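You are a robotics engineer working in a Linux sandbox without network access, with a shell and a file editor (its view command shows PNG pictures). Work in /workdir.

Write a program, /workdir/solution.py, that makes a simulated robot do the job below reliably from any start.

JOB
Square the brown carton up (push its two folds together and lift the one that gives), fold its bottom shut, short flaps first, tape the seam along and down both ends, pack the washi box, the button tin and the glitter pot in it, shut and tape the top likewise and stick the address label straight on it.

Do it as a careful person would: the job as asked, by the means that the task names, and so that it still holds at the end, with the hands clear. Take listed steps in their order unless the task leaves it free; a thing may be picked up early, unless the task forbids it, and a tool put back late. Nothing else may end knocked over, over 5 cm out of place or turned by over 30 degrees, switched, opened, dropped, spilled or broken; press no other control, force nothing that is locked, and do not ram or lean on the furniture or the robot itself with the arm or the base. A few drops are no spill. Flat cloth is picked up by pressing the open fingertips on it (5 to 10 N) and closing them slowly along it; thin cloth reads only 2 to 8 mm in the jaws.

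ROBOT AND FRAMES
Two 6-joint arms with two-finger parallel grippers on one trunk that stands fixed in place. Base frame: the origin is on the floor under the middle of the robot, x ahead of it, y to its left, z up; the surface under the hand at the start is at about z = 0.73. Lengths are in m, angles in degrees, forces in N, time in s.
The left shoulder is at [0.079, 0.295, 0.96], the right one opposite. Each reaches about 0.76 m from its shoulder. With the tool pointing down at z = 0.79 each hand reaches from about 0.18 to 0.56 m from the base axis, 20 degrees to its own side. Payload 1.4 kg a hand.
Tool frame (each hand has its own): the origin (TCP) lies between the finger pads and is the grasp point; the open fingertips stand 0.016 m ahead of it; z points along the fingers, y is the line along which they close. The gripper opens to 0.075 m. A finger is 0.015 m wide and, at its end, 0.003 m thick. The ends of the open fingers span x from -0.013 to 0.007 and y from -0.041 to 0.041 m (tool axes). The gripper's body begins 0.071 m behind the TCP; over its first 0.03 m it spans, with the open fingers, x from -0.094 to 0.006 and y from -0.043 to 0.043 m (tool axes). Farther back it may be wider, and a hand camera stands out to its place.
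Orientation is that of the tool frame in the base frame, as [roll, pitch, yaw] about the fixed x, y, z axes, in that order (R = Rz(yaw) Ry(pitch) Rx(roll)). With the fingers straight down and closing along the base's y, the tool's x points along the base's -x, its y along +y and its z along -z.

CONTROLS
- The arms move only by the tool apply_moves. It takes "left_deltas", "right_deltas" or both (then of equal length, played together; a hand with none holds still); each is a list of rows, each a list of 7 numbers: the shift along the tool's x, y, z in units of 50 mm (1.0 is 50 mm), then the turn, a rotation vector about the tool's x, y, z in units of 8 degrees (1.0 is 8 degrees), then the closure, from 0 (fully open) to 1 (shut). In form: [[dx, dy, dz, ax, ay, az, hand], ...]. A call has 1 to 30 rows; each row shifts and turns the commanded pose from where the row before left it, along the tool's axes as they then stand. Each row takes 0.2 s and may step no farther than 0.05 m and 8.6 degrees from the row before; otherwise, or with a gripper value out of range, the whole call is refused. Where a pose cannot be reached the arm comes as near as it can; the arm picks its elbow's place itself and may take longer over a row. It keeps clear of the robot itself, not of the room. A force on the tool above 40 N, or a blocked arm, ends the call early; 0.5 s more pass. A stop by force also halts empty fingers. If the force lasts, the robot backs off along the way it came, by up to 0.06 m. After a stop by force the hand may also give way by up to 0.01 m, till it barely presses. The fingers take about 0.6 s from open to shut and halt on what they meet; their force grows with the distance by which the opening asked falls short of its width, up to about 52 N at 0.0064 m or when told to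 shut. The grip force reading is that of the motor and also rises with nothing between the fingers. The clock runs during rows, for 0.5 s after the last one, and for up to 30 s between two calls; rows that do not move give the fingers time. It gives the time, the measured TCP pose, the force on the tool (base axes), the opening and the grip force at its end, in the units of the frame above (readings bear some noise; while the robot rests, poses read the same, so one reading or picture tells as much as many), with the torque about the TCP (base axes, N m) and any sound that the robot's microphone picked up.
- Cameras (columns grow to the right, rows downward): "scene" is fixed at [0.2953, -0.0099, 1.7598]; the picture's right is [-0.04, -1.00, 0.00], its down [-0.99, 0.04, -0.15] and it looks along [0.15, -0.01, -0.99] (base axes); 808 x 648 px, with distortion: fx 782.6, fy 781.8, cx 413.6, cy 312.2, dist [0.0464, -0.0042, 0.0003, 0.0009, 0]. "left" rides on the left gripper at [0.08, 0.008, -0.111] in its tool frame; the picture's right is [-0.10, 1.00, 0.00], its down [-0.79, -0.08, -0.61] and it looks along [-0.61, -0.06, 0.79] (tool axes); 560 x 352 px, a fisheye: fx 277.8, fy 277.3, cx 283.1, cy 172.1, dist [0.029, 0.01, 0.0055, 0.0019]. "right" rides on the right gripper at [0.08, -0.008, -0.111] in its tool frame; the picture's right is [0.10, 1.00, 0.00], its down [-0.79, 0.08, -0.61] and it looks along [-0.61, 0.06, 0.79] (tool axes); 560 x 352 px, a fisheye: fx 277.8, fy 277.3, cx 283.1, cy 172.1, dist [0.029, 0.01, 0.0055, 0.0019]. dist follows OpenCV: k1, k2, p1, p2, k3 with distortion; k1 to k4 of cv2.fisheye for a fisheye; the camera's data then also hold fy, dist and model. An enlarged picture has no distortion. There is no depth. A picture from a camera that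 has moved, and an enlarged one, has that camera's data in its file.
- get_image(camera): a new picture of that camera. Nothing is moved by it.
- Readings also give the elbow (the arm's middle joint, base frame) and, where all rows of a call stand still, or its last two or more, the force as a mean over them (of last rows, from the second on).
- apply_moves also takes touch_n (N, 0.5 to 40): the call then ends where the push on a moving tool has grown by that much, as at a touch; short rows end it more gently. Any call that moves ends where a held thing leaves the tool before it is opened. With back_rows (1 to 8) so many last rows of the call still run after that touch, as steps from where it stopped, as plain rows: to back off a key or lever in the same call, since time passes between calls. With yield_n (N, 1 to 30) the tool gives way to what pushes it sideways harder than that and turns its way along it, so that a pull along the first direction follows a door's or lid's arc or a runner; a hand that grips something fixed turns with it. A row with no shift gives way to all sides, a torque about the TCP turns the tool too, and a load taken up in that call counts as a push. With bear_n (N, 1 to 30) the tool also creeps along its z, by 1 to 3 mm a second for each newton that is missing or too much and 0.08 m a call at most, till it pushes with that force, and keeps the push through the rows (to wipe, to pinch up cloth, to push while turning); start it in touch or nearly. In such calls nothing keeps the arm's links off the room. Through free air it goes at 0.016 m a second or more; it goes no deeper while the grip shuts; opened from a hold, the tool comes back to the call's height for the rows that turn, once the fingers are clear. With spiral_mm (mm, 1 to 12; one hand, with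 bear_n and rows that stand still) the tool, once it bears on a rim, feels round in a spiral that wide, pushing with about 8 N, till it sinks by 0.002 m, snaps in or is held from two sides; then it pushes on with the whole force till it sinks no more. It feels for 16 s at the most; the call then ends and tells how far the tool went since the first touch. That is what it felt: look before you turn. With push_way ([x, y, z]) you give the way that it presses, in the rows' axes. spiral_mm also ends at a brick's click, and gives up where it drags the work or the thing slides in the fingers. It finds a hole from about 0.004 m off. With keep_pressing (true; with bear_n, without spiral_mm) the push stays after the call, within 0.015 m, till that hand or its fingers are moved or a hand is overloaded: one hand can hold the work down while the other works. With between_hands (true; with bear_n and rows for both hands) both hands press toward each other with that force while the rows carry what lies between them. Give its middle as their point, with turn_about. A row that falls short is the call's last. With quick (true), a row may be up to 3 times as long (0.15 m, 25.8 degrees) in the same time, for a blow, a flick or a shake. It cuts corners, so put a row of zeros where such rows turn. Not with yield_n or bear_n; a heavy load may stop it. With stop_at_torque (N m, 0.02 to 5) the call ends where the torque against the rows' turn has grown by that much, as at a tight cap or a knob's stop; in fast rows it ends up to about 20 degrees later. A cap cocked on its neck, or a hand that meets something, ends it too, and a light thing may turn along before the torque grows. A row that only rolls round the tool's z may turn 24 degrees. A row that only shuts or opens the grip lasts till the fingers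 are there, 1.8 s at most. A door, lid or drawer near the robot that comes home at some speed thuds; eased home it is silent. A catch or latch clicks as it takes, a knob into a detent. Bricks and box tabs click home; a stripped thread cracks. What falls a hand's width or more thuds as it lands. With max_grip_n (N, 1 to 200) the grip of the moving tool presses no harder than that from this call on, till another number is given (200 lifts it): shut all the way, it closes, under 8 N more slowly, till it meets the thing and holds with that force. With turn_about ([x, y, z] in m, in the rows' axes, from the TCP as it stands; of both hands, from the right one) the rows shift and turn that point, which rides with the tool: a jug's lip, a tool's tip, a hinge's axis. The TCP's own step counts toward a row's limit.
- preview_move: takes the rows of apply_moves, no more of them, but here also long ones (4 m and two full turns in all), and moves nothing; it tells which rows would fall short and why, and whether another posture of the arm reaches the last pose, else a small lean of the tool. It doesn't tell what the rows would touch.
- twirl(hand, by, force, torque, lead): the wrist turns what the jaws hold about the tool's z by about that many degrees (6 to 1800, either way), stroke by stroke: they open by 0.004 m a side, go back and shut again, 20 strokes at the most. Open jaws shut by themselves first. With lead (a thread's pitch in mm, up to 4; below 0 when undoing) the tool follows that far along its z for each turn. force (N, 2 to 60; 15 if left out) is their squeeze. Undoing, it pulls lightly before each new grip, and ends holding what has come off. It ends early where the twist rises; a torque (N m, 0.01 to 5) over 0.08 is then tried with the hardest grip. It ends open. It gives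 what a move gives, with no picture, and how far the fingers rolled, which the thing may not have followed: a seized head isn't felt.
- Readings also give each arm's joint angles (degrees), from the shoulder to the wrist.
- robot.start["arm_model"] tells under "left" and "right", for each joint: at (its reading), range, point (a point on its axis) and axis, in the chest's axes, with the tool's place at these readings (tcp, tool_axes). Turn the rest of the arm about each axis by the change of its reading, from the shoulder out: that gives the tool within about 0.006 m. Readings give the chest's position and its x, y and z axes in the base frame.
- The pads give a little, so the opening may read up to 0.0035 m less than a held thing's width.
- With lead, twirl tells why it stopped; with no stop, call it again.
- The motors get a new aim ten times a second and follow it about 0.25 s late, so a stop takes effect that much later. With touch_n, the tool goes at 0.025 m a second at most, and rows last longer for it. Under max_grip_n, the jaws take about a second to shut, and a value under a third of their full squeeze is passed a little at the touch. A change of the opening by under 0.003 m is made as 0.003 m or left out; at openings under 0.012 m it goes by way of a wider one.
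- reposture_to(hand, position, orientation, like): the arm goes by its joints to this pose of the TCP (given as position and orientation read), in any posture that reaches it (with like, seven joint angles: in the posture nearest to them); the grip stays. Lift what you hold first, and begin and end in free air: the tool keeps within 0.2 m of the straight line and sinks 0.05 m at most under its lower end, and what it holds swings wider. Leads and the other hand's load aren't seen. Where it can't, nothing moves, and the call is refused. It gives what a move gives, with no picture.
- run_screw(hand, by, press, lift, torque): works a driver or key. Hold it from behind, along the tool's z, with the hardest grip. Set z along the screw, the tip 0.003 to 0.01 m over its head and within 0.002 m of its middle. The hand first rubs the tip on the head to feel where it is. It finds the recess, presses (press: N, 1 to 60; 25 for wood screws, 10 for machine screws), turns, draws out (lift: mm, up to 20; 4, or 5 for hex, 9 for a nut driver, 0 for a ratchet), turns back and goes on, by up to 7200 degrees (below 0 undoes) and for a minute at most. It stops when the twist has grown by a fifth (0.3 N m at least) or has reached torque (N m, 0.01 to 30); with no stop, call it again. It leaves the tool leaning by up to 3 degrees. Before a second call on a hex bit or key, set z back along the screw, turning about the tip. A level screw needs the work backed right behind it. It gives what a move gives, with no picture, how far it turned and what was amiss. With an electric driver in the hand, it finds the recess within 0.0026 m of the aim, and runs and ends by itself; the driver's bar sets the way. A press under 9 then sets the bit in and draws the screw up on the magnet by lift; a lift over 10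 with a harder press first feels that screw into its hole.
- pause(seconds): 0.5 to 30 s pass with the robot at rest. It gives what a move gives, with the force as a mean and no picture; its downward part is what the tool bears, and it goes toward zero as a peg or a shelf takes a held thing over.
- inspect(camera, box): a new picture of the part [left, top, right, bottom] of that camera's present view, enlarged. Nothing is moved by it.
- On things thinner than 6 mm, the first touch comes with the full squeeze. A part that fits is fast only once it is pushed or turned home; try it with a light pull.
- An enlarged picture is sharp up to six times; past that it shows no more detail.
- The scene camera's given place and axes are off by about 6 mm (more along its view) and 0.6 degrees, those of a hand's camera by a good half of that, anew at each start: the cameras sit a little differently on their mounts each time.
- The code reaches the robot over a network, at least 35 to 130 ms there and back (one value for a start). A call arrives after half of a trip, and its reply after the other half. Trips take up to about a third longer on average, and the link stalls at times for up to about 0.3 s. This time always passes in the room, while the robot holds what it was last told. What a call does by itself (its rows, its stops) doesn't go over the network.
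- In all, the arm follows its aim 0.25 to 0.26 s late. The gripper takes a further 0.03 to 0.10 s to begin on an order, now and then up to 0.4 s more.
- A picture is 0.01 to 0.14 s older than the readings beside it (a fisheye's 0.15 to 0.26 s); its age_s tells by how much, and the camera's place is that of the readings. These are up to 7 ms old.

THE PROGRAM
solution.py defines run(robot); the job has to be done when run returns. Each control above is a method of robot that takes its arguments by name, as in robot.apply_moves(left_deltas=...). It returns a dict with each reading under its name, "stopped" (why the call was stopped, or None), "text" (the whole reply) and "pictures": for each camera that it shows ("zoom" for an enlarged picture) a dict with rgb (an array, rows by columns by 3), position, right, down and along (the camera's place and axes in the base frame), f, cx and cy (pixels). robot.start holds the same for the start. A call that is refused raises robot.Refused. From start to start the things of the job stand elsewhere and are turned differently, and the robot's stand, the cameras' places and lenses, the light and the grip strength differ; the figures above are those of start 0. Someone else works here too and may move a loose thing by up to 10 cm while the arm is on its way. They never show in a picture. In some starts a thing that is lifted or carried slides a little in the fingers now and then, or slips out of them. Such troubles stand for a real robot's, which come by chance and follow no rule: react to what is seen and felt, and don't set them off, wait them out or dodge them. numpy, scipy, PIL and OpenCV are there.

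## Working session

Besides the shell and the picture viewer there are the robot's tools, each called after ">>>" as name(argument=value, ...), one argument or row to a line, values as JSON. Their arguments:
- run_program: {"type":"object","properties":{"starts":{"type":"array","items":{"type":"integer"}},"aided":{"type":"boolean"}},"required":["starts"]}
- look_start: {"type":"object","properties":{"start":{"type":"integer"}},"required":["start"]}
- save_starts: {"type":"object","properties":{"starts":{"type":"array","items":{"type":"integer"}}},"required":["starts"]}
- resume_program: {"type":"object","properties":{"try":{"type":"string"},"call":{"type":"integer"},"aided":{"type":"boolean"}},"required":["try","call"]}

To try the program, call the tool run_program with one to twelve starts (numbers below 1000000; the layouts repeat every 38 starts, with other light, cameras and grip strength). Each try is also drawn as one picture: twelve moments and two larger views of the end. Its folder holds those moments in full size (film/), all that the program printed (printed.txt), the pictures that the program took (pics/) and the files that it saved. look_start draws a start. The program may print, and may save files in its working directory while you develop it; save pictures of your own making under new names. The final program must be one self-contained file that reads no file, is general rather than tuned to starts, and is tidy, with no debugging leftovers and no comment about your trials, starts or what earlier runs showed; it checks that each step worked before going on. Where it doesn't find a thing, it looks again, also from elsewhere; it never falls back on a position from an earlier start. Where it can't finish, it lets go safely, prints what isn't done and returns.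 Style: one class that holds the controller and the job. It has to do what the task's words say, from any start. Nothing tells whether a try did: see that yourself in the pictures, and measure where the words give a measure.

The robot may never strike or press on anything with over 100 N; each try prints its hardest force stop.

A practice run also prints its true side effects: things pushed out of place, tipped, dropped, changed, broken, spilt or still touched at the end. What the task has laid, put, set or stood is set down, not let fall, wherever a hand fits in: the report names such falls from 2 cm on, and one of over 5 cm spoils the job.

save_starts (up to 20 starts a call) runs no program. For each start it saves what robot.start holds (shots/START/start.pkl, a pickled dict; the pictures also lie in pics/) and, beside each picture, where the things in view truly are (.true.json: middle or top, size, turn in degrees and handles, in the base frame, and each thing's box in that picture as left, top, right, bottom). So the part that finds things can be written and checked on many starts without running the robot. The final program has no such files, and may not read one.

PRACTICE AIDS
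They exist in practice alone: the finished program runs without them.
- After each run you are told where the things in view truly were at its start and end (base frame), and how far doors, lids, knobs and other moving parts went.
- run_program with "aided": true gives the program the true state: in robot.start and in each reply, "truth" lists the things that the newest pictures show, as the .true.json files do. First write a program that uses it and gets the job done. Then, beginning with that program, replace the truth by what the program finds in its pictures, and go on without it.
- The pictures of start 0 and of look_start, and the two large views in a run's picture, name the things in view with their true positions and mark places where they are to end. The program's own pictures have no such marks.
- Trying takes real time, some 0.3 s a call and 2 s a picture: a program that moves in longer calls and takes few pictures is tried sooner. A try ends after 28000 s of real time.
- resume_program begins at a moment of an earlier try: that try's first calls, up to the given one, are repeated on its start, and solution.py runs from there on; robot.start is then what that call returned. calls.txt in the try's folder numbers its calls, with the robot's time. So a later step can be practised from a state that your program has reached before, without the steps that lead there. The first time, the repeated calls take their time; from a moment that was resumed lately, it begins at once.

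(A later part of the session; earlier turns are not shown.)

```bash
cd /workdir; cat tmp/pin.py; cat src/70_label.py; cat dev/final.sh; cat dev/mk2.sh
```

```text
def run(robot):
    b=Dev(robot);b.closure.update(left=SHUT,right=SHUT)
    b.aim['right']=b.goal['right']=PARKED['right']
    c=b.look();b.eye=dict(c,rgb=None,tints=None,size=np.array(c['rgb'].shape[1::-1]))
    b.middle,b.yaw=b.true_rim(UPRIGHT+.004);b.level=UPRIGHT;b.things['carton']=carton_block(b.middle,b.yaw,90,np.full(4,90))
    yaw=b.yaw+180;frame=turn(Z,yaw);middle=b.middle+.004*Z+.036*frame@X
    felt=b.pin_label('right',middle,frame,70);print(felt,b.now['right_contact_force'])
    b.grip(left=.85)
    b.shift(0.008,left=frame@[0,-.04,.012])
    b.shift(left=frame@[0,-.03,.08]);b.park('left')
    move=b.move
    def slow(step=.03,degrees=7,**w):
        if isinstance(w['right'],list) and len(w['right'])>20:
            D=w['right']
            for k in range(0,len(D),4): move(step,right=D[k:k+3]);print(round(b.now['right_contact_force'][2]),end=' ');move(step,right=D[k+3])
        else: move(step,degrees,**w)
    b.move=slow;b.press_label('right',middle,frame,70,felt)

    # The label

    def pinch(self, middle, yaw, way, tilt, shift):
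        """The pose that holds a label by its free end, which points toward yaw - 90, shifted in the label's axes."""
        frame = turn(Z, yaw)
        axes = frame @ turn(X, -tilt) @ turn(Y, -way.slope * np.sign(way.side)) @ turn(Z, way.side) @ axes_from(Y, way.flip * X)
        return tip(middle + frame @ (shift + [0.01 * sin(way.side), -0.041 - 0.007 * abs(sin(way.side)), 0]), axes)

    def peeling(self, way):
        """Poses above the label's free end, before it, on it, and on the way off the feeder."""
        back = -0.04 * turn(Z, 0.7 * way.side) @ Y
        return [self.pinch(*self.label, way, way.tilt, shift) for shift in (
            back + 0.09 * Z, back, 0 * Z, 0.02 * Z - 0.004 * Y, 0.05 * Z - 0.012 * Y, 0.1 * Z - 0.02 * Y)]

    def laying(self, middle, yaw, way):
        """Poses that lower the drooping label till its far half lies flat."""
        way = way._replace(slope=6 * (abs(way.side) > 45))
        return [self.pinch(middle, yaw, way, tilt, back * Y + up * Z) for back, up, tilt in (
            (0.02, 0.11, 15), (0.018, 0.06, 15), (0.012, 0.04, 20), (0.005, 0.022, 28), (0, 0.009, 33))]

    def plan_laying(self, way, place):
        """Cost, yaw and side of the seam of the best way to lay the label on the carton at a place, and the pinning hand's roll."""
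        other, choices = HANDS[way.hand == 'left'], [(np.inf,)]
        for yaw, flap in product(self.yaw + np.arange(0, 360, 10), (np.sign(way.side),) if abs(way.side) > 25 else (1, -1)):
            middle = np.r_[place[:2], UPRIGHT] + flap * LABEL_OFFSET * turn(Z, yaw) @ X
            poses = self.laying(middle, yaw, way)
            reach = min(margin(way.hand, *pose) for pose in poses[::2])
            if reach > 9 and SIDE[way.hand] * poses[-1][1][1, 2] < -0.3 and clearance(*poses[-1], self.others('carton')) > 0.02:
                room, roll = max((gap(poses[-1], pressing(other, middle + 0.035 * turn(Z, yaw) @ Y, roll)), roll) for roll in (-70, 0, 70))
                if room > 0.01:
                    choices.append((abs(wrap(yaw - self.yaw, 180)) / 10 - min(reach, 25) / 2, yaw, flap, roll))
        return min(choices)

    def plan_label(self):
        """The way in which to pinch the label, the carton's place meanwhile, and how to lay the label there."""
        takes = []
        for way in map(Pinch._make, product(HANDS, range(-100, 101, 10), (0, 8, 16), range(0, 71, 10), (1, -1))):
            if abs(way.side) < 25 or way.flip == np.sign(way.side):
                reach = min(margin(way.hand, *pose) for pose in self.peeling(way)[1:4])
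                if reach > 3:
                    steep = np.interp(way.tilt, [0, 18, 50, 70], [18, 0, 32, 120])
                    takes.append((0.4 * abs(way.side) + steep + 2 * way.slope - 2 * min(reach, 12), way))
        for (_, way), y in product(sorted(takes), (self.place[1], -0.25, -0.32, -0.38)):
            place = np.array([self.place[0], y, TABLE])
            blocks = Block(place + WALL * Z, 0, (0.3, 0.3, WALL)), self.things['leaflet'], self.things['wall']
            if min(clearance(*pose, blocks) for pose in self.peeling(way)[1:3]) > 0.015:
                cost, *laying = self.plan_laying(way, place)
                if laying:
                    return way, place, laying
        raise RuntimeError('the label is out of reach')

    def peel_label(self, way, deeper, higher):
        """Pinches the label's free end and lifts it off; less deeply where the fingers catch the feeder's lip with it."""
        hand, (over, before, *poses) = way.hand, self.peeling(way)
        self.closure[hand] = 0.47
        self.travel(hand, *over)
        self.move(0.02, **{hand: before})
        self.trim(hand)
        self.trim(hand)
        for by in deeper - 0.005 * np.arange(7):
            shift = turn(Z, self.label[1]) @ [-deeper * sin(way.side), by, higher]
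            pinched, *off = [(position + shift, axes) for position, axes in poses]
            self.move(0.008, **{hand: pinched})
            self.grip(**{hand: SHUT})
            if self.now[hand + '_opening'] < 0.0012:
                return self.move(0.008, **{hand: off})
            higher += self.lag(hand)[2]
            self.grip(**{hand: 0.7})
        raise InterruptedError('the fingers did not get the label alone')

    def lay_label(self, way, yaw, flap, roll):
        """Lays the label on a long flap, straightens it, pins it with the other hand and lets go."""
        hand, other, yaw = way.hand, HANDS[way.hand == 'left'], yaw + wrap(self.yaw - yaw, 180)
        frame = turn(Z, yaw)
        middle = self.middle + 0.004 * Z + flap * LABEL_OFFSET * frame @ X
        poses = self.laying(middle, yaw, way)
        self.travel(hand, *poses[0])
        self.move(0.015, **{hand: poses[1]})
        self.trim(hand)
        self.move(0.008, **{hand: poses[2:]})
        for _ in range(3):
            seen, turned = fit_label(self.look(middle, 0.3), [middle], yaw) or (middle, yaw)
            if abs(turned - yaw) < 2 and np.linalg.norm(seen - middle) < 0.006:
                break
            position, axes = self.goal[hand]
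            back = turn(Z, yaw - turned)
            self.move(0.008, 3, **{hand: (middle + back @ (position - seen), back @ axes)})
        felt = self.pin_label(other, middle, frame, roll)
        self.grip(**{hand: 0.85})
        self.shift(0.008, **{hand: frame @ turn(Z, way.side / 2) @ [0, -0.04, 0.012]})
        self.shift(**{hand: frame @ turn(Z, way.side) @ [0, -0.03, 0.08]})
        self.park(hand)
        self.press_label(other, middle, frame, roll, felt)

    def pin_label(self, hand, middle, frame, roll):
        """Presses on the label's far half. Returns how much higher than expected the fingertips are felt to bear."""
        position, axes = pressing(hand, middle + 0.035 * frame @ Y, roll)
        self.closure[hand] = SHUT
        self.travel(hand, position + 0.04 * Z, axes)
        self.trim(hand)
        self.move(0.008, **{hand: [(position, axes), (position, axes, -12 * Z)]})
        for _ in range(10):
            if self.now[hand + '_contact_force'][2] < 12:
                self.shift(**{hand: -0.002 * Z})
        return self.tip_of(hand)[2] - middle[2]

    def press_label(self, hand, middle, frame, roll, felt):
        """Dabs the label down all over, from its pinned end on."""
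        dabs, raised = [], felt - np.clip(felt, -0.001, 0.004)
        self.lift(0.014 + self.lag(hand)[2], hand)
        for row, along in enumerate(np.linspace(0.046, -0.046, 6)):
            for across in np.array([-0.024, 0, 0.024]) * (-1) ** row:
                position, axes = pressing(hand, middle + frame @ [across, along, raised], roll)
                dabs += [(position + up * Z, axes, -force * Z) for up, force in ((0.014, 0), (0, 12), (0, 12), (0.014, 0))]
        self.move(0.012, **{hand: dabs})
        self.label_pressed = True
        self.lift(0.08, hand)

    def find_laid_label(self):
        """The middle and yaw of the label on the carton, or None."""
        self.find_carton()
        for camera in self.views(self.middle):
            seen = fit_label(camera, [self.at(flap * LABEL_OFFSET, 0, 0.004) for flap in (1, -1)], self.yaw)
            if seen:
                return seen
        return None

    def stick_label(self):
        """Sticks the label on. One that is neither on the carton nor on the feeder after a go still clings to the finger."""
        def attempt():
            if self.laid_label:
                middle, yaw = self.laid_label
                spot = HANDS[int(middle[1] < 0)], middle, turn(Z, yaw), 0
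                return self.press_label(*spot, self.pin_label(*spot))
            if plan and not any(fit_feeder(camera, self.label[0]) for camera in self.views(self.label[0])):
                self.grip(**{plan[0].hand: SHUT})
                return self.lay_label(*plan)
            self.find_label()
            way, place, (yaw, *laying) = self.plan_label()
            for spot in (self.place, place):
                self.arrange(spot, wrap(yaw - self.yaw, 180))
            self.find_label()
            plan[:] = way, yaw, *laying
            self.peel_label(way, *next(offsets))
            return self.lay_label(*plan)

        def stuck():
            self.laid_label = self.find_laid_label()
            self.label_pressed &= bool(self.laid_label)
            return self.label_pressed

        plan, offsets = [], iter(((-0.001, 0), (0.008, 0), (0.016, 0.01), (0.004, 0.018)))
        self.insist('sticking the label on', attempt, stuck)
        if abs(self.laid_label[1] - self.yaw) > 8:
            print('The label lies askew.')
#!/bin/bash
cd /workdir; cat src/[1-9]*.py > solution.py; python3 -c "import solution"; python3 -m pyflakes solution.py 2>/dev/null; wc solution.py
#!/bin/bash
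cd /workdir; cat src/[1-8]*.py dev/wrap.py - > solution.py; python3 dev/dry2.py
```

>>> resume_program(
  try="161_start279",
  call=823,
  aided=true,
)

```text
start 279: the program ran to its end; ended at 1502 s after 50 calls; force stops 0; side effects: none; picture: runs/163_start279/film.png
truly, at the start (base frame, m): brown carton middle [0.43, -0.195, 0.732], turned -97.0 degrees; washi box middle [0.442, 0.074, 0.75], turned -70.0 degrees; brown carton inside top [0.388, -0.189, 0.813], turned -97.0 degrees; button tin middle [0.503, 0.149, 0.752], turned -57.0 degrees; glitter pot middle [0.538, 0.066, 0.761], turned -67.0 degrees; address label middle [0.628, 0.153, 0.811], turned -67.0 degrees; brown carton left bottom flap middle [0.349, -0.154, 0.738], turned to 0.0 degrees (shut 90.0, open 0.0); brown carton front bottom flap middle [0.342, -0.184, 0.732], turned to 0.0 degrees (shut 90.0, open 0.0); brown carton left wall middle [0.434, -0.165, 0.738], turned to 2.0 degrees (shut 90.0, open 0.0); brown carton left top flap middle [0.518, -0.175, 0.738], turned to 0.0 degrees (shut 90.0, open 0.0); brown carton back bottom flap middle [0.322, -0.342, 0.741], turned to 0.0 degrees (shut 90.0, open 0.0); brown carton front top flap middle [0.518, -0.206, 0.732], turned to 0.0 degrees (shut 90.0, open 0.0); brown carton back wall middle [0.41, -0.353, 0.741], turned to 178.0 degrees (shut 90.0, open 0.0); brown carton back top flap middle [0.499, -0.364, 0.741], turned to 0.0 degrees (shut 90.0, open 0.0); card mat middle [0.562, 0.125, 0.733], turned -67.0 degrees; label feeder middle [0.652, 0.163, 0.773], turned -67.0 degrees
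truly, at the end (base frame, m): brown carton middle [0.511, -0.209, 0.78], turned -63.0 degrees; address label middle [0.404, -0.266, 0.83], turned -153.0 degrees; brown carton left top flap middle [0.408, -0.184, 0.824], turned to 90.0 degrees (shut 90.0, open 0.0); brown carton back top flap middle [0.404, -0.27, 0.828], turned to 90.3 degrees (shut 90.0, open 0.0); brown carton front top flap middle [0.474, -0.227, 0.828], turned to 90.2 degrees (shut 90.0, open 0.0); brown carton right top flap middle [0.47, -0.313, 0.824], turned to 90.0 degrees (shut 90.0, open 0.0); brown carton left wall middle [0.388, -0.149, 0.78], turned to 87.8 degrees (shut 90.0, open 0.0); brown carton back wall middle [0.367, -0.288, 0.78], turned to 92.2 degrees (shut 90.0, open 0.0); brown carton right wall middle [0.49, -0.348, 0.78], turned to 87.8 degrees (shut 90.0, open 0.0); carton leaflet middle [0.777, -0.268, 0.863], turned -108.0 degrees; red tape gun middle [0.406, -0.608, 0.759], turned 21.0 degrees; card mat middle [0.562, 0.125, 0.733], turned -67.0 degrees
truly, parts that move: brown carton left bottom flap turns from 90 (shut) to 0 (open) degrees: 0 at the start, 0 to 0 on the way, 0 at the end; brown carton front bottom flap turns from 90 (shut) to 0 (open) degrees: 0 at the start, 0 to 0 on the way, 0 at the end; brown carton left wall turns from 90 (shut) to 0 (open) degrees: 2 at the start, 2 to 87.8 on the way, 87.8 at the end; brown carton left top flap turns from 90 (shut) to 0 (open) degrees: 0 at the start, 0 to 90 on the way, 90 at the end; brown carton back bottom flap turns from 90 (shut) to 0 (open) degrees: 0 at the start, 0 to 0 on the way, 0 at the end; brown carton front top flap turns from 90 (shut) to 0 (open) degrees: 0 at the start, 0 to 90.3 on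 the way, 90.2 at the end; brown carton back wall turns from 90 (shut) to 0 (open) degrees: 178 at the start, 92.2 to 178 on the way, 92.2 at the end; brown carton back top flap turns from 90 (shut) to 0 (open) degrees: 0 at the start, 0 to 90.3 on the way, 90.3 at the end
-0.009331855070219608 [-0.8, -0.6, 15.5]
18 16 20 23 20 16 21 23 21 24 21 22 24 20 24 25 24 20
```

View /workdir/runs/163_start279/film.png

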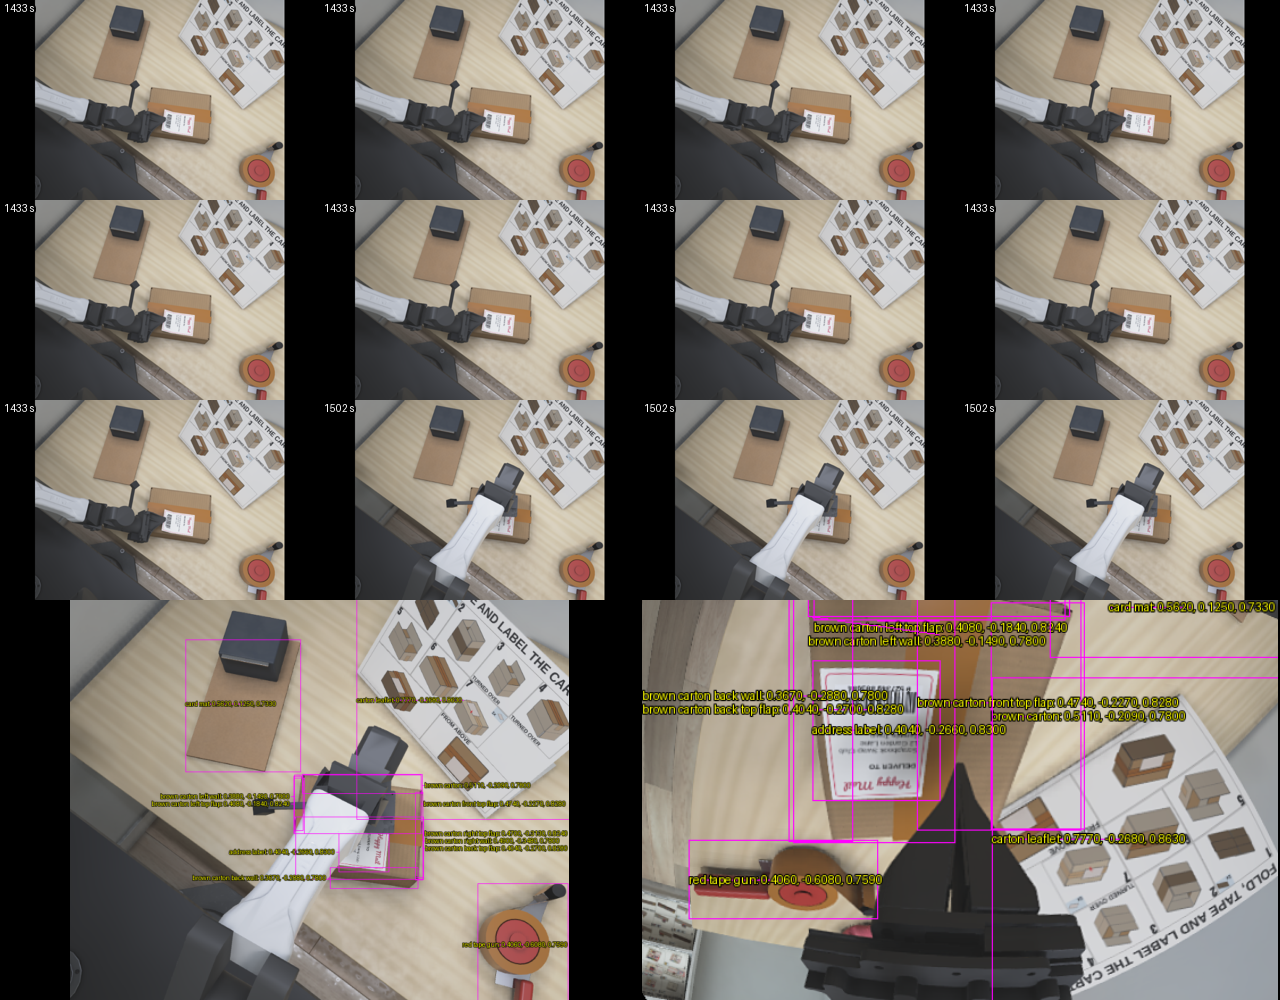

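```bash
cd /workdir; cat tmp/full.py; cat dev/wrap.py; cat src/80_job.py src/90_run.py; sed -n 850,870p runs/161_start279/calls.txt | cut -c1-200; tail -5 runs/161_start279/calls.txt | cut -c1-200
```

```text
def run(robot):
    b=Dev(robot);b.go(*b.onward('prepare'))

# ---------------------------------------------------------------- dev
import pickle, glob, copy
np.set_printoptions(precision=3,suppress=True,linewidth=220)
Gun.__reduce__=Block.__reduce__=lambda g:(tuple,(list(g),))
class Proxy:
    def __init__(s,robot,dev): s._r=robot;s._d=dev;s.start=robot.start;s.Refused=robot.Refused
    def __getattr__(s,k):
        f=getattr(s._r,k)
        def call(**kw):
            r=f(**kw);s._d.n+=1;s._d.after(k,kw,r);s._d.save();return r
        return call
SKIP={'robot','now','f','sf','n','start'}
class Dev(Packer):
    aided=True
    def __init__(s,robot,run=None,call=0,old=False):
        s.n=call;ME[:]=[s];s._lf=open('looks.pkl','wb');s.f=open('log.txt','w');s.sf=open('state.pkl','wb');s.truth={};s.watch=True
        for t in robot.start.get('truth',[]): s.truth[t['name']]=t
        Packer.__init__(s,Proxy(robot,s))
        if run:
            f=open(glob.glob(f'/workdir/runs/{run}/state.pkl')[0],'rb');now=s.truth
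            if 1:
                try:
                    while True:
                        n,d,r=pickle.load(f)
                        if n==call: s.__dict__.update(d);st=r
                except EOFError: pass
            if hasattr(s,'things'): s.things={n:Block(*q) for n,q in s.things.items()}
            for k in('gun','gun_rest','gun_home'):
                g=getattr(s,k,None)
                if g: setattr(s,k,gun_at(*g[0][:2],*g[1:]))
            s.truth.update(now if type(robot).__name__!='Fake' else {})
            if type(robot).__name__=='Fake': robot.set(s.aim);s.now=dict(robot.r)
    def save(s):
        pickle.dump((s.n,{k:({n:tuple(q) for n,q in v.items()} if k=='things' else v) for k,v in s.__dict__.items() if k not in SKIP and not k.startswith('_') and not callable(v)},{k:v for k,v in s.now.items() if k not in('pictures','text','truth','arm_model')}),s.sf);s.sf.flush()
    def log(s,*a): print(*a,file=s.f,flush=True)
    def after(s,name,kw,r):
        for t in r.get('truth',[]): s.truth[t['name']]=t
        s._last=r.get('truth',[])
        if name in('get_image','inspect') and not s.fake(): s.note(name,kw,r)
        if name=='reposture_to': return s.log(f'{s.n:3d} {name}',r['text'][:150].replace('\n',' '))
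        if name!='apply_moves': return s.log(f'{s.n:3d} {name}',*[v for v in kw.values()])
        import sys
        f=sys._getframe(2)
        while f.f_code.co_name in('play','move','swing','shift','grip','trim','through','lift'): last=f.f_code.co_name;f=f.f_back
        s.now=r
        for h in HANDS:
            if h+'_deltas' not in kw: continue
            p,R=s.pose(h);t=p+R@s.pivot[h];a=s.goal[h]
            s.log(f"{s.n:3d} {r['clock']:.0f} {f.f_code.co_name[:9]}:{last[:2]} {h[0]}",np.round(t*1000).astype(int),'e',np.round((t-a[0]-a[1]@s.pivot[h])*1000).astype(int),np.round(turn_vector(R@a[1].T)).astype(int),'F',np.round(r[h+'_contact_force']).astype(int),'o',round(r[h+'_opening']*1000),'m',round(margin(h,*s.aim[h])),r['stopped'] or '',*[f'{k[:70]}:{str(v)[:90]}' for k,v in r.items() if k not in('stopped','text','clock','truth','pictures','arm_model') and not k.startswith(('left_','right_','chest')) and 'allow' not in k and 'so far' not in k])
        if s.watch and 'truth' in r: s.angles()
    def angles(s):
        T=s.truth;n=lambda k:round(T.get('brown carton '+k,{}).get('now',-999));t=T.get('brown carton',{})
        line=' '.join(map(str,['      wall',n('left wall'),'B',[n(k+' bottom flap') for k in('left','right','front','back')],'T',[n(k+' top flap') for k in('left','right','front','back')],T.get('brown carton inside',{}).get('top'),t.get('yaw'),t.get('tilt')])).replace(', ',',')
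        if line!=getattr(s,'_line',''): s.log(line);s._line=line
    def fake(s): return type(s.robot._r).__name__=='Fake'
    def note(s,name,kw,r):
        import sys
        f=sys._getframe(2);names=[]
        while f and len(names)<6: names.append(f.f_code.co_name);f=f.f_back
        names=[n for n in names if n not in('look','glance','call','after','<lambda>','views','search')]
        pickle.dump(dict(n=s.n,by=names,cam=kw.get('camera'),kind=name,truth=r.get('truth'),all=copy.deepcopy(s.truth),pose={h:s.pose(h) for h in HANDS},opening={h:s.now[h+'_opening'] for h in HANDS},
            **{k:getattr(s,k,None) for k in('middle','yaw','place','gun','level','flaps','hold','wood','eye_error','label')},things={n:tuple(q) for n,q in s.things.items()}),s._lf);s._lf.flush()
    def true_rim(s,z):
        c=[];T={t['name']:t for t in s._last};ref=s.truth['brown carton inside']['top'] if 'brown carton inside' in T else None
        if 'brown carton inside' in T: t=T['brown carton inside'];c=[(np.array(t['top']),t['yaw'])]
        W={n:np.array(t['centre']) for n,t in T.items() if n=='brown carton' or n.startswith('brown') and(n.endswith('wall') or n.endswith('flap'))}
        if ref is None: ref=np.mean(list(W.values()),0)
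        for n,t in T.items():
            if n=='brown carton': yaw=t['yaw'];d=0.0817*turn(Z,yaw)@Y
            elif n.startswith('brown') and n.endswith('wall'):
                v=np.array(t['centre'])-t['pivot'];yaw=np.degrees(np.arctan2(v[1],v[0]));d=turn(Z,yaw)@Y*(0.0817 if 'back' in n else 0.1117);yaw+=0 if 'back' in n else 90
            else: continue
            c.append((min((np.array(t['centre'])+k*d for k in(1,-1)),key=lambda p:np.linalg.norm((p-ref)[:2])),yaw))
        if not c:
            for n,t in T.items():
                if n.endswith('flap') and('front' in n or 'back' in n) and t['pivot'][2]>z-0.02:
                    v=np.array(t['centre'])-t['pivot'];d=unit(v*[1,1,0]);c.append((np.array(t['pivot'])+0.0817*d,np.degrees(np.arctan2(d[1],d[0]))+90))
        y0=c[0][1];return np.r_[np.mean([p for p,_ in c],0)[:2],z],wrap(y0+np.mean([wrap(y-y0,180) for _,y in c])+90,180)
    def seen(s): return {t['name']:t for t in getattr(s,'_last',[])}
    def find_carton(s,*levels):
        if s.fake():
            s.park();c=s.look();first=not hasattr(s,'level');s.level=levels[-1] if levels else s.level;t=s.truth.get('brown carton',{'centre':[.45,-.1],'yaw':-90})
            if s.level==LYING: s.middle,s.yaw=(np.r_[t['centre'][:2],TABLE],t['yaw']+90) if not hasattr(s,'_slid') else (s._slid,0)
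            else: s.middle=np.r_[(s.place if levels==(LYING,UPENDED) else s.things['carton'].top)[:2],s.level]
            s.shear=90;s.flaps=np.array([60,60,60,60.]) if hasattr(s,'_folded') else np.array([60,60,0,0.])*hasattr(s,'_short');s.things['carton']=carton_block(s.middle,s.yaw,s.shear,s.flaps);return c
        c=Packer.find_carton(s,*levels);T=s.seen();e=''
        try:
            if s.level==LYING: t=T['brown carton'];m,y=np.array(t['centre']),t['yaw']+90
            else: m,y=s.true_rim(s.level)
            e=f'err {mm(s.middle-m)[:2]} {wrap(s.yaw-y,180):.1f}'
        except Exception: pass
        s.log('      carton',{LYING:'L',UPENDED:'B',UPRIGHT:'T'}[s.level],mm(s.middle)[:2],round(s.yaw),round(s.shear),s.flaps.astype(int),e);s.angles();return c
    def slide_flat(s,p): Packer.slide_flat(s,p);s._slid=p
    def fold_near_flap_first(s): Packer.fold_near_flap_first(s);s._folded=1
    def turn_over(s,*a): Packer.turn_over(s,*a);s.__dict__.pop('_folded',0);s.__dict__.pop('_short',0)
    def fold_flaps(s): Packer.fold_flaps(s);setattr(s,'_short' if abs(s.yaw)<45 else '_folded',1)
    def slide(s,place,by):
        a=Packer.slide(s,place,by)
        if s.fake(): s.yaw=wrap(s.yaw+a,180)
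        return a
    def calibrate(s):
        Packer.calibrate(s);s.log('      eye',mm(s.eye_error),'edge',s.edge)
        if s.fake(): s.eye_error*=0
    def roll_up_end(s):
        try: return Packer.roll_up_end(s)
        except InterruptedError:
            if s.fake(): return -0.125
            raise
    def insist(s,what,step,*a):
        def st():
            try: step()
            except InterruptedError as e: s.log('      trouble',what,str(e)[:70]);raise
        Packer.insist(s,what,st,*a)
    def half_taped(s):
        COVER.clear();r=Packer.half_taped(s) or s.fake();s.log('      taped',r,COVER,mm(s.track));return r
    def find_label(s):
        if s.fake(): t=s.truth['address label'];s.search=lambda *a:(np.r_[t['centre'][:2],LABEL_HEIGHT],t['yaw'])
        Packer.find_label(s);t=s.seen().get('address label');s.log('      label',mm(s.label[0])[:2],round(s.label[1]),Q,*(('err',mm(s.label[0]-t['centre']),round(wrap(s.label[1]-t['yaw']),1)) if t else ()))
    def find_thing(s,n):
        if s.fake():
            if not hasattr(s,'place'): t=s.truth[n];s.things[n]=Block(np.r_[t['centre'][:2],MAT+GOODS[n][2]],t['yaw'],GOODS[n])
        else: Packer.find_thing(s,n)
    def is_packed(s,n):
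        r=Packer.is_packed(s,n) or s.fake();s.log('      packed',n,r);return r
    def drag(s,h,top,by,*a): s._by=by;s.log('      drag',h,mm(top),mm(by),*a);Packer.drag(s,h,top,by,*a)
    def draw_near(s,name,*a):
        s.log('      draw near',name,mm(s.things[name].top),round(s.things[name].yaw));Packer.draw_near(s,name,*a)
        if s.fake(): t=s.things[name];s.things[name]=s.resting(t,t.top+.7*s._by);print('draw',name,mm(s.things[name].top))
    def plan_label(s,*a):
        r=Packer.plan_label(s,*a);t=(r[0][0],*map(int,r[0][1:]),mm(r[1])[:2],np.round(r[2]));s.log('      label plan',*t)
        if s.fake(): print('label',*t)
        return r
    def recover(s): s.log('      recover');Packer.recover(s)
    def go(s,*steps):
        try:
            for k in steps: getattr(s,k)() if isinstance(k,str) else k()
            s.park()
        except (RuntimeError,InterruptedError) as e: print('STOP',str(e)[:100]);s.recover()
        except Exception as e:
            import traceback;s.log(traceback.format_exc());print('CRASH',repr(e)[:150],traceback.extract_tb(e.__traceback__)[-1][1:3])
    def onward(s,first):
        A='prepare open_carton close_bottom turn_carton_over pack_goods close_top stick_label put_gun_back'.split();return A[A.index(first):]
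def resume(robot,cases,cls=None):
    """cases: {(run, call): steps(b)}; picks the one whose time agrees with the start."""
    def off(k): return abs(float([l for l in open(f'/workdir/runs/{k[0]}/calls.txt') if l.split()[0]==str(k[1])][0].split()[1])-robot.start['clock'])
    import os
    k=list(cases)[int(os.environ.get('K',0))] if type(robot).__name__=='Fake' else min(cases,key=off)
    b=(cls or Dev)(robot,*k);v=cases[k]
    if all(map(b.parked,HANDS)) and not b.fake(): b.adrift=set(HANDS);b.park()
    b.go(*(v.split() if isinstance(v,str) else v(b)))
mm=lambda v:np.round(np.array(v)*1000).astype(int)
Q=0;COVER=[];ME=[]
def _wrap():
    g=globals();f0,f1,f2,f3=fit_solids,fit_thing,fit_label,tape_cover
    def solids(*a): r=f0(*a);g['Q']=round(float(r[1]),2);return r
    def thing(c,n,near,reach,*a):
        s=ME[0]
        if s.fake(): return s.things[n]
        b=f1(c,n,near,reach,*a);t=s.seen().get(n);s.log('      thing',n[:6],c.get('model','scene')[:5],b and mm(b.top)[:2],Q,*(('err',b and mm(b.top-t['centre']-GOODS[n][2]/2*Z),b and n[0]=='w' and round(wrap(b.yaw-t['yaw'],180)) or '',t.get('tilt') or '') if t else ()));return b
    def label(c,m,y):
        s=ME[0]
        if s.fake(): return m[0],y
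        r=f2(c,m,y);m=m[0];t=s.seen().get('address label');s.log('      LABEL',r and (mm(r[0]-m)[:2],round(r[1]-y,1)),Q,*(('true',mm(t['centre']-m),round(wrap(t['yaw']-y,180),1),t.get('tilt')) if t else ()));return r
    def held(c,m,y,l,f=fit_held_carton):
        s=ME[0]
        if s.fake(): return m,y
        r=f(c,m,y,l);e=''
        try: t=s.true_rim(l);e=f'err {mm(r[0]-t[0])[:2]} {wrap(r[1]-t[1],180):.1f}'
        except Exception: pass
        s.log('      held',mm(r[0]-m)[:2],round(r[1]-y,1),e);return r
    g['fit_held_carton']=held
    def gun(c,e,f=fit_gun):
        s=ME[0]
        if s.fake(): t=s.truth.get('red tape gun',{});return e if s.gun_home else gun_at(*t['handles'][0][:2],t['yaw']) if 'handles' in t else gun_at(0.456,-0.455,-21)
        r=f(c,e);t=s.seen().get('red tape gun',{})
        s.log('      gun',*((r.stance,mm(r.handle)[:2],round(r.yaw)) if r else ('None',)),*((('err',mm(r.handle-t['handles'][0]),round(wrap(r.yaw-t['yaw']))) if r else ('true',mm(t['handles'][0]),t['yaw']))+(t.get('tilt'),) if 'handles' in t else ()))
        if getattr(s,'cheat',0) and 'handles' in t:
            k=t.get('tilt',0);T=gun_at(*t['handles'][0][:2],t['yaw'],'flat' if k<45 else 'flipped' if k>135 else 'on its nose')
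            if not r or np.linalg.norm(r.handle-T.handle)>.04 or abs(wrap(r.yaw-T.yaw))>15 or r.stance[:3]!=T.stance[:3]: s.log('      gun CHEAT');return T
        return r
    g['fit_gun']=gun
    def cover(c,p): r=f3(c,p);COVER.append(round(float(r),2));return r
    g.update(fit_solids=solids,fit_thing=thing,fit_label=label,tape_cover=cover)
_wrap()

    # The job

    def recover(self):
        """Draws the hands back after a stop, and puts down what they still carry."""
        for height in (0.06, 0.04, 0.02, 0):
            self.sag = {hand: (np.zeros(3), np.eye(3)) for hand in HANDS}
            try:
                self.lift(height, *(hand for hand in HANDS if not self.parked(hand)))
                if self.hold is not None and self.now['right_opening'] > 0.01:
                    self.swing(right=self.gun_grasp(self.gun_rest, self.hold, 0.1))
                    self.lay_gun(self.gun_rest)
                self.hold, self.pivot['right'], self.load['right'] = None, FINGERTIP * Z, (0 * Z, 0 * Z)
                for hand, (position, axes) in list(self.taken_from.items()):
                    if self.now[hand + '_opening'] > 0.01:
                        self.travel(hand, position + 0.06 * Z, axes)
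                        self.set_down(hand, (position, axes))
                self.taken_from.clear()
                self.rise(*HANDS)
                return self.park()
            except (InterruptedError, self.robot.Refused):
                continue

    @contextmanager
    def recovering(self):
        """Lets the job go on where the moves inside are stopped."""
        try:
            yield
        except InterruptedError:
            self.recover()

    def insist(self, what, step, done, tries=4):
        """Repeats a step till a look shows that it has worked."""
        for _ in range(tries):
            with self.recovering():
                step()
            if done():
                return
        raise RuntimeError(f'{what} did not work')

    def find_goods(self):
        """Looks where the feeder and the goods that are not yet packed are."""
        self.find_label()
        for name in GOODS.keys() & self.things.keys():
            self.find_thing(name)

    def prepare(self):
        """Looks the table over, chooses the work place and clears the tape gun from it."""
        self.survey()
        self.gun = self.gun_rest = gun_at(np.clip(self.edge + 0.07, 0.3, 0.4), -0.65, 24)
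        self.label = np.array([self.edge + 0.27, 0.2, LABEL_HEIGHT]), 0
        self.find_label()
        mat = feeder_parts(*self.label)[0]
        self.things.update({name: Block(mat.top + size[2] * Z, 0, size) for name, size in GOODS.items()},
                           carton=Block(np.array([self.edge + 0.18, -0.24, TABLE]), 0, (0, 0, 0)))
        self.find_carton(LYING)
        self.calibrate()
        self.find_goods()
        nearest = min(self.things[name].top[1] - np.hypot(*self.things[name].size[:2]) / 2 for name in (*GOODS, 'feeder'))
        front = np.array([self.edge, np.clip(nearest - 0.19, -0.21, -0.15), TABLE])
        self.place = np.r_[np.clip(min(max(self.edge + 0.15, 0.435), self.edge + distance(front, self.things['leaflet']) - 0.2), 0.405, 0.47), front[1:]]
        self.bring_gun(self.gun_rest)

    def work_on_carton(self, what, step, done, *levels):
        """Repeats a step till a look at the carton shows that it has worked."""
        if not done():
            self.insist(what, step, lambda: self.find_carton(*levels) and done(), 7)

    def open_carton(self):
        def attempt():
            for _ in range(3):
                if self.shear < 20 and (np.linalg.norm(self.middle - place) > 0.025 or abs(self.yaw) > 10):
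                    self.slide_flat(place)
                    self.find_carton()
            self.square_up(next(gaps))

        place = np.r_[min(max(self.edge + 0.08, 0.415), self.place[0]), self.place[1:]]
        gaps = iter((0.018, 0.027, 0.014, 0.033) * 2)
        self.find_carton()
        self.work_on_carton('squaring the carton', attempt, lambda: self.shear > 75)
        self.work_on_carton('standing the carton up', self.stand_up, lambda: self.level == UPENDED, LYING, UPENDED)

    def fold(self):
        def squarely(step, yaw=8):
            if abs(wrap(yaw - self.yaw, 180)) > 17 or np.linalg.norm((self.middle - self.place)[:2]) > 0.035:
                self.arrange(self.place, wrap(yaw - self.yaw, 180))
            step()

        def short_flaps():
            if self.flaps[2:].max() > next(limits, -4):
                squarely(lambda: self.spread_long_flaps(next(reaches, 0.13)))
                self.find_carton()
            squarely(self.fold_flaps)

        def long_flaps():
            if self.flaps[2:].max() < 35 and (self.level == UPRIGHT or next(singly)):
                squarely(self.fold_near_flap_first)
            else:
                squarely(self.fold_flaps, 84)

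        limits, reaches, singly = iter([1 if self.level == UPRIGHT else 5]), iter((0.11, 0.122)), iter((False, True) * 4)
        self.work_on_carton('folding the short flaps', short_flaps, lambda: self.flaps[:2].min() > 45)
        self.work_on_carton('folding the long flaps', long_flaps, lambda: self.flaps[2:].min() > 35)

    def tape(self):
        """Tapes the seam from each end in turn. Where the tape does not take, the roller is run a little to either side."""
        def attempt():
            self.bring_gun(self.gun_rest)
            self.find_carton()
            self.fold()
            self.arrange(self.place, wrap(HEADING - self.yaw, 180))
            self.track = track + next(asides)
            self.tape_half()

        for by in (0, -180):
            self.arrange(self.place, wrap(HEADING - self.yaw, 180) + by)
            track, asides = self.track, iter((0, 0, 0.012, -0.012, 0, 0.024, -0.024, 0))
            self.insist('taping', attempt, self.half_taped, 8)

    def close_bottom(self):
        self.fold()
        self.tape()

    def turn_carton_over(self):
        self.arrange(self.place, wrap(HEADING - self.yaw, 180))
        offsets = iter((0.018, 0.03, 0.04, 0.05) * 2)
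        self.work_on_carton('turning the carton over', lambda: self.turn_over(next(offsets)),
                            lambda: self.flaps[2:].max() < 35, UPENDED, UPRIGHT)
        self.level = UPRIGHT

    def pack_goods(self):
        """Packs the goods in their order, but those within reach before one that lies behind them."""
        while rest := [name for name in GOODS if name in self.things]:
            self.find_goods()
            self.pack(next((name for name in rest if self.best_reach(name, self.things[name])[0] >= 1), rest[-1]))

    def close_top(self):
        self.find_carton()
        self.arrange(self.place, wrap(HEADING - self.yaw, 180))
        self.fold()
        self.tape()

    def put_gun_back(self):
        self.find_carton()
        self.arrange(self.place, 0)
        self.bring_gun(self.gun_home)

    def work(self):
        steps = [self.prepare, self.open_carton, self.close_bottom, self.turn_carton_over, self.pack_goods, self.close_top,
                 self.stick_label, self.put_gun_back]
        try:
            while steps:
                steps[0]()
                steps.pop(0)
            self.park()
        except (RuntimeError, InterruptedError, self.robot.Refused) as trouble:
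            print(f'Stopped because {trouble}. Not done:', ', '.join(step.__name__.replace('_', ' ') for step in steps))
            self.recover()


def run(robot):
    Packer(robot).work()
850 1515.5 s apply_moves
851 1522.2 s apply_moves
852 1522.9 s apply_moves
853 1524.0 s pause
854 1524.0 s get_image
855 1530.7 s apply_moves
856 1531.4 s apply_moves
857 1531.5 s inspect
858 1535.2 s apply_moves
859 1536.3 s pause
860 1536.3 s get_image
861 1539.9 s apply_moves
862 1543.8 s apply_moves
863 1544.8 s pause
864 1544.9 s get_image
865 1548.7 s apply_moves
866 1551.8 s apply_moves
867 1552.8 s pause
868 1552.9 s get_image
869 1555.9 s apply_moves
870 1556.0 s inspect
893 1617.5 s apply_moves
894 1620.8 s apply_moves
895 1621.9 s pause
896 1621.9 s get_image
897 1625.1 s apply_moves
```

```bash
cd /workdir; cat src/30_see.py; grep -n "def fit_feeder" -A22 src/16_fit.py; sed -n 1,40p src/20_ctl.py
```

```text
    # Looking

    def develop(self, name, picture):
        """Adds to a picture its tints, as they differ from that of the table."""
        camera = dict(picture, **{key: np.array(picture[key], float) for key in ('position', 'right', 'down', 'along')})
        camera['position'] -= self.eye_error * (name == 'scene')
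        if name not in self.wood:
            self.wood[name] = table_tint(camera)
        return dict(camera, tints=tints(camera['rgb']) - self.wood[name])

    def look(self, point=None, size=0.55):
        """A picture of the scene camera, enlarged round a point where one is given."""
        if point is None:
            return self.develop('scene', self.robot.get_image(camera='scene')['pictures']['scene'])
        half = self.eye['f'] * size / 2 / np.linalg.norm(point - self.eye['position']) * np.array([1, 0.85])
        corner = np.clip(project(self.eye, point) - half, 0, np.maximum(self.eye['size'] - 2 * half, 0))
        box = np.r_[corner, np.minimum(corner + 2 * half, self.eye['size'])].astype(int).tolist()
        return self.develop('scene', self.robot.inspect(camera='scene', box=box)['pictures']['zoom'])

    def glance(self, hand):
        return self.develop(hand, self.robot.get_image(camera=hand)['pictures'][hand])

    def peek(self, hand, target, eye, aslant=38):
        """A picture of a hand's camera, taken from a point toward a target that lies so far aslant of the fingers."""
        lens = axes_from([-sin(aslant), -0.06 * SIDE[hand], cos(aslant)], Z)
        turns = [turn(target - eye, roll) @ axes_from(target - eye, X) @ lens.T for roll in range(0, 360, 15)]
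        poses = [(eye - axes @ [0.08, 0.008 * SIDE[hand], -0.111], axes) for axes in turns]
        self.closure[hand] = OPEN
        with suppress(InterruptedError):
            self.travel(hand, *max(poses, key=lambda pose: min(margin(hand, *pose), 700 * clearance(*pose, self.others()))))
        self.wait(0.5)
        return self.glance(hand)

    def overlook(self, hand, point, aside=0):
        """A picture of a place from above, in which the fingers do not hide it."""
        way = flat(point - BASE[hand])
        eye = point - way + turn(Z, aside) @ unit(way) * np.clip(np.linalg.norm(way) - 0.1, 0.2, 0.4) + 0.37 * Z
        return self.peek(hand, point, eye, 19)

    def views(self, point):
        """Pictures of a place from one side after the other."""
        self.park()
        yield self.look(point, 0.7)
        for aside in (0, -12, 12):
            camera = self.overlook(HANDS[int(point[1] < 0)], point, aside)
            self.park()
            yield camera

    def search(self, name, fit, point):
        """What a fit finds in the first picture that shows a thing, near a point or else anywhere on the table."""
        for near in (point, *(np.array([self.edge + 0.2, y, point[2]]) for y in (-0.1, 0.25, -0.5))):
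            for camera in self.views(near):
                found = fit(camera, near)
                if found:
                    return found
        raise RuntimeError(f'the {name} was not found')

    def survey(self):
        """Learns the table's colour in each camera, and finds the table's edge, the wall and the leaflet."""
        left_view, _ = (self.develop(hand, self.robot.start['pictures'][hand]) for hand in HANDS)
        self.park()
        camera = self.look()
        self.eye = dict(camera, rgb=None, tints=None, size=np.array(camera['rgb'].shape[1::-1]))
        self.edge, self.things['wall'], self.things['leaflet'] = find_room(camera, left_view)

    def calibrate(self):
        """Finds how far the scene camera is off, by where it shows the fingertips in front of the flat carton."""
        errors = []
        for hand, along, heights in (('left', 0.06, (0.2, 0.11)), ('right', -0.2, (0.11, 0.2))):
            self.closure[hand] = SHUT
            ray = unit(self.eye['position'] - self.at(-0.03, along, 0))
            for height in heights:
                point = self.at(-0.03, along, 0) + ray * height / ray[2]
                poses = [tip(point, leaning(hand, lean, forward)) for lean in range(-45, 46, 15) for forward in (0, 15, 30)]
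                self.swing(**{hand: max(poses, key=lambda pose: abs(pose[1][:, 1] @ ray) + min(margin(hand, *pose) - 8, 0))})
                shift = fit_fingers(shrunk(self.look(point, 0.2), 2), *self.pose(hand))
                errors.append(shift - ray * shift[2] / ray[2])
            self.park(hand)
        self.eye_error = np.mean(errors, axis=0)

    def find_carton(self, *levels):
        """Looks how the carton is placed. levels tell how it may be: LYING, UPENDED or UPRIGHT. Returns the picture."""
        self.park()
        masked = [cuboid(*feeder_parts(*self.label)[0]._replace(size=(0.2, 0.35, 0))), *gun_parts(self.gun, self.eye['position'])[1:]]
        for _ in range(3):
            near = self.things['carton'].top
            camera = self.look(np.r_[near[:2], TABLE + 0.09], 0.6)
            fits = {level: fit_tube(camera, masked, near) if level == LYING else fit_carton(camera, masked, level, near)
                    for level in levels or [self.level]}
            self.level = max(fits, key=lambda level: fits[level][0])
            _, self.middle, self.yaw, self.shear, self.flaps = fits[self.level]
            self.things['carton'] = carton_block(self.middle, self.yaw, self.shear, self.flaps)
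            if np.linalg.norm((self.things['carton'].top - near)[:2]) < 0.07:
                break
        return camera

    def expect_carton(self, place):
        self.things['carton'] = self.things['carton']._replace(top=np.r_[place[:2], self.things['carton'].top[2]])

    def find_label(self):
        self.label = self.search('label', fit_feeder, self.label[0])
        self.things['feeder'] = Block(self.label[0] + 0.014 * turn(Z, self.label[1]) @ Y, self.label[1], (0.12, 0.142, 0.075))

    def find_thing(self, name):
        seen = self.search(name, lambda camera, near: fit_thing(camera, name, near, 0.25), self.things[name].top)
        self.things[name] = self.resting(seen, seen.top)

    def resting(self, thing, place):
        """A thing as it stands at a place, on the mat or on the table."""
        on_mat = distance(flat(place), feeder_parts(*self.label)[0]) == 0
        return thing._replace(top=np.r_[place[:2], (MAT if on_mat else TABLE) + thing.size[2]])

    def sight_gun(self, expected):
        """The gun as it shows from over its handle, or from higher up where that is out of reach."""
        hold = self.best_hold(expected) if expected.stance == 'flat' else None
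        if hold is None or hold[0, 2] < 0:
            return fit_gun(self.overlook('right', gun_point(expected, GUN_MIDDLE)), expected)
        self.closure['right'] = OPEN
        with suppress(InterruptedError):
            self.travel('right', *self.gun_grasp(expected, hold, 0.13))
        self.wait(0.5)
        return fit_gun(self.glance('right'), expected)

    def find_gun(self):
        """Looks for the tape gun where it should be, then all over the right of the table, till two looks agree."""
        for place in (None, (0.45, -0.62), (0.4, -0.45), (0.65, -0.55), (0.35, -0.78), (0.6, -0.75), (0.5, -0.2)):
            guess = fit_gun(self.overlook('right', np.r_[place, TABLE]), gun_at(*place, 0)) if place else self.gun
            for _ in range(3):
                seen = guess and self.sight_gun(guess)
                if seen and np.linalg.norm(seen.handle - guess.handle) < 0.05 and seen.stance[:3] == guess.stance[:3]:
                    self.gun = seen
                    return
                guess = seen
        raise RuntimeError('the tape gun was not found')
228:def fit_feeder(camera, near):
229-    """Middle and yaw of the label on its feeder, or None."""
230-    def model(x, y, yaw):
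231-        return [cuboid(*part) for part in feeder_parts((x, y), yaw)]
232-
233-    seen, scale = hues(camera), camera['f'] / np.linalg.norm(camera['position'] - near)
234-    beside_dark = ndimage.maximum_filter(ndimage.minimum_filter(seen['dark'], int(0.008 * scale)), int(0.11 * scale))
235-    places = near, *spots(camera, np.minimum(seen['white'], beside_dark), 0.09, near, 0.27)
236-    (x, y, yaw), share = fit_solids(camera, [0.5 * seen['brown'], seen['dark'], 1.5 * seen['white']], model,
237-                                    [(x, y, yaw) for x, y, _ in places for yaw in range(-180, 180, 12)], (0.01, 0.01, 6))
238-    white = np.vdot(seen['white'], render(camera, model(x, y, yaw)) == 3) / (LABEL[0] * LABEL[1] * scale**2)
239-    return (np.array([x, y, LABEL_HEIGHT]), yaw) if share > 0.33 and white > 0.2 else None
240-
241-
242-def fit_label(camera, places, yaw):
243-    """Middle and yaw of the label on the carton, or None. It is sought round the places where it should be."""
244-    seen, height = hues(camera), places[0][2]
245-    starts = [(*(place + shift)[:2], yaw + by) for place in places for shift in (0, *0.02 * CIRCLE[::3]) for by in (-12, 0, 12)]
246-    (x, y, yaw), share = fit_solids(camera, [np.maximum(seen['white'], seen['hidden'])],
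247-                                    lambda x, y, yaw: [cuboid([x, y, height], yaw, LABEL)], starts, (0.006, 0.006, 5))
248-    middle = np.array([x, y, height])
249-    return (middle, yaw) if share > 0.25 and np.linalg.norm(places - middle, axis=1).min() < 0.05 else None
250-


class Packer:
    """Drives both arms through the job. A move that is stopped raises InterruptedError,
    and a step that cannot be finished RuntimeError."""

    def __init__(self, robot):
        self.robot = robot
        self.now = robot.start
        self.aim = {hand: self.pose(hand) for hand in HANDS}
        self.closure = {hand: OPEN for hand in HANDS}
        self.goal = dict(self.aim)
        self.sag = {hand: (np.zeros(3), np.eye(3)) for hand in HANDS}
        self.push = {hand: np.zeros(3) for hand in HANDS}
        self.pivot = {hand: FINGERTIP * Z for hand in HANDS}
        self.load = {hand: (np.zeros(3), np.zeros(3)) for hand in HANDS}
        self.misread = {hand: np.zeros(3) for hand in HANDS}
        self.adrift = set()
        self.hold = self.gun_home = self.laid_label = None
        self.label_pressed = False
        self.things, self.wood, self.taken_from = {'trunk': Block(0.855 * Z, 0, (2 * TRUNK_FRONT, 0.94, 1))}, {}, {}
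        self.eye_error = np.zeros(3)
        self.track = self.steer = 0
        self.leeway = LEEWAY

    # Moving

    def pose(self, hand):
        axes = Rotation.from_euler('xyz', self.now[hand + '_orientation'], degrees=True).as_matrix()
        return np.array(self.now[hand + '_position'], float), axes

    def tip_of(self, hand):
        position, axes = self.pose(hand)
        return position + axes @ self.pivot[hand]

    def reaching(self, hand, point, axes):
        """The pose that puts the hand's working point at a point."""
        return point - axes @ self.pivot[hand], axes

    def touching(self, hand, point, axes):
```

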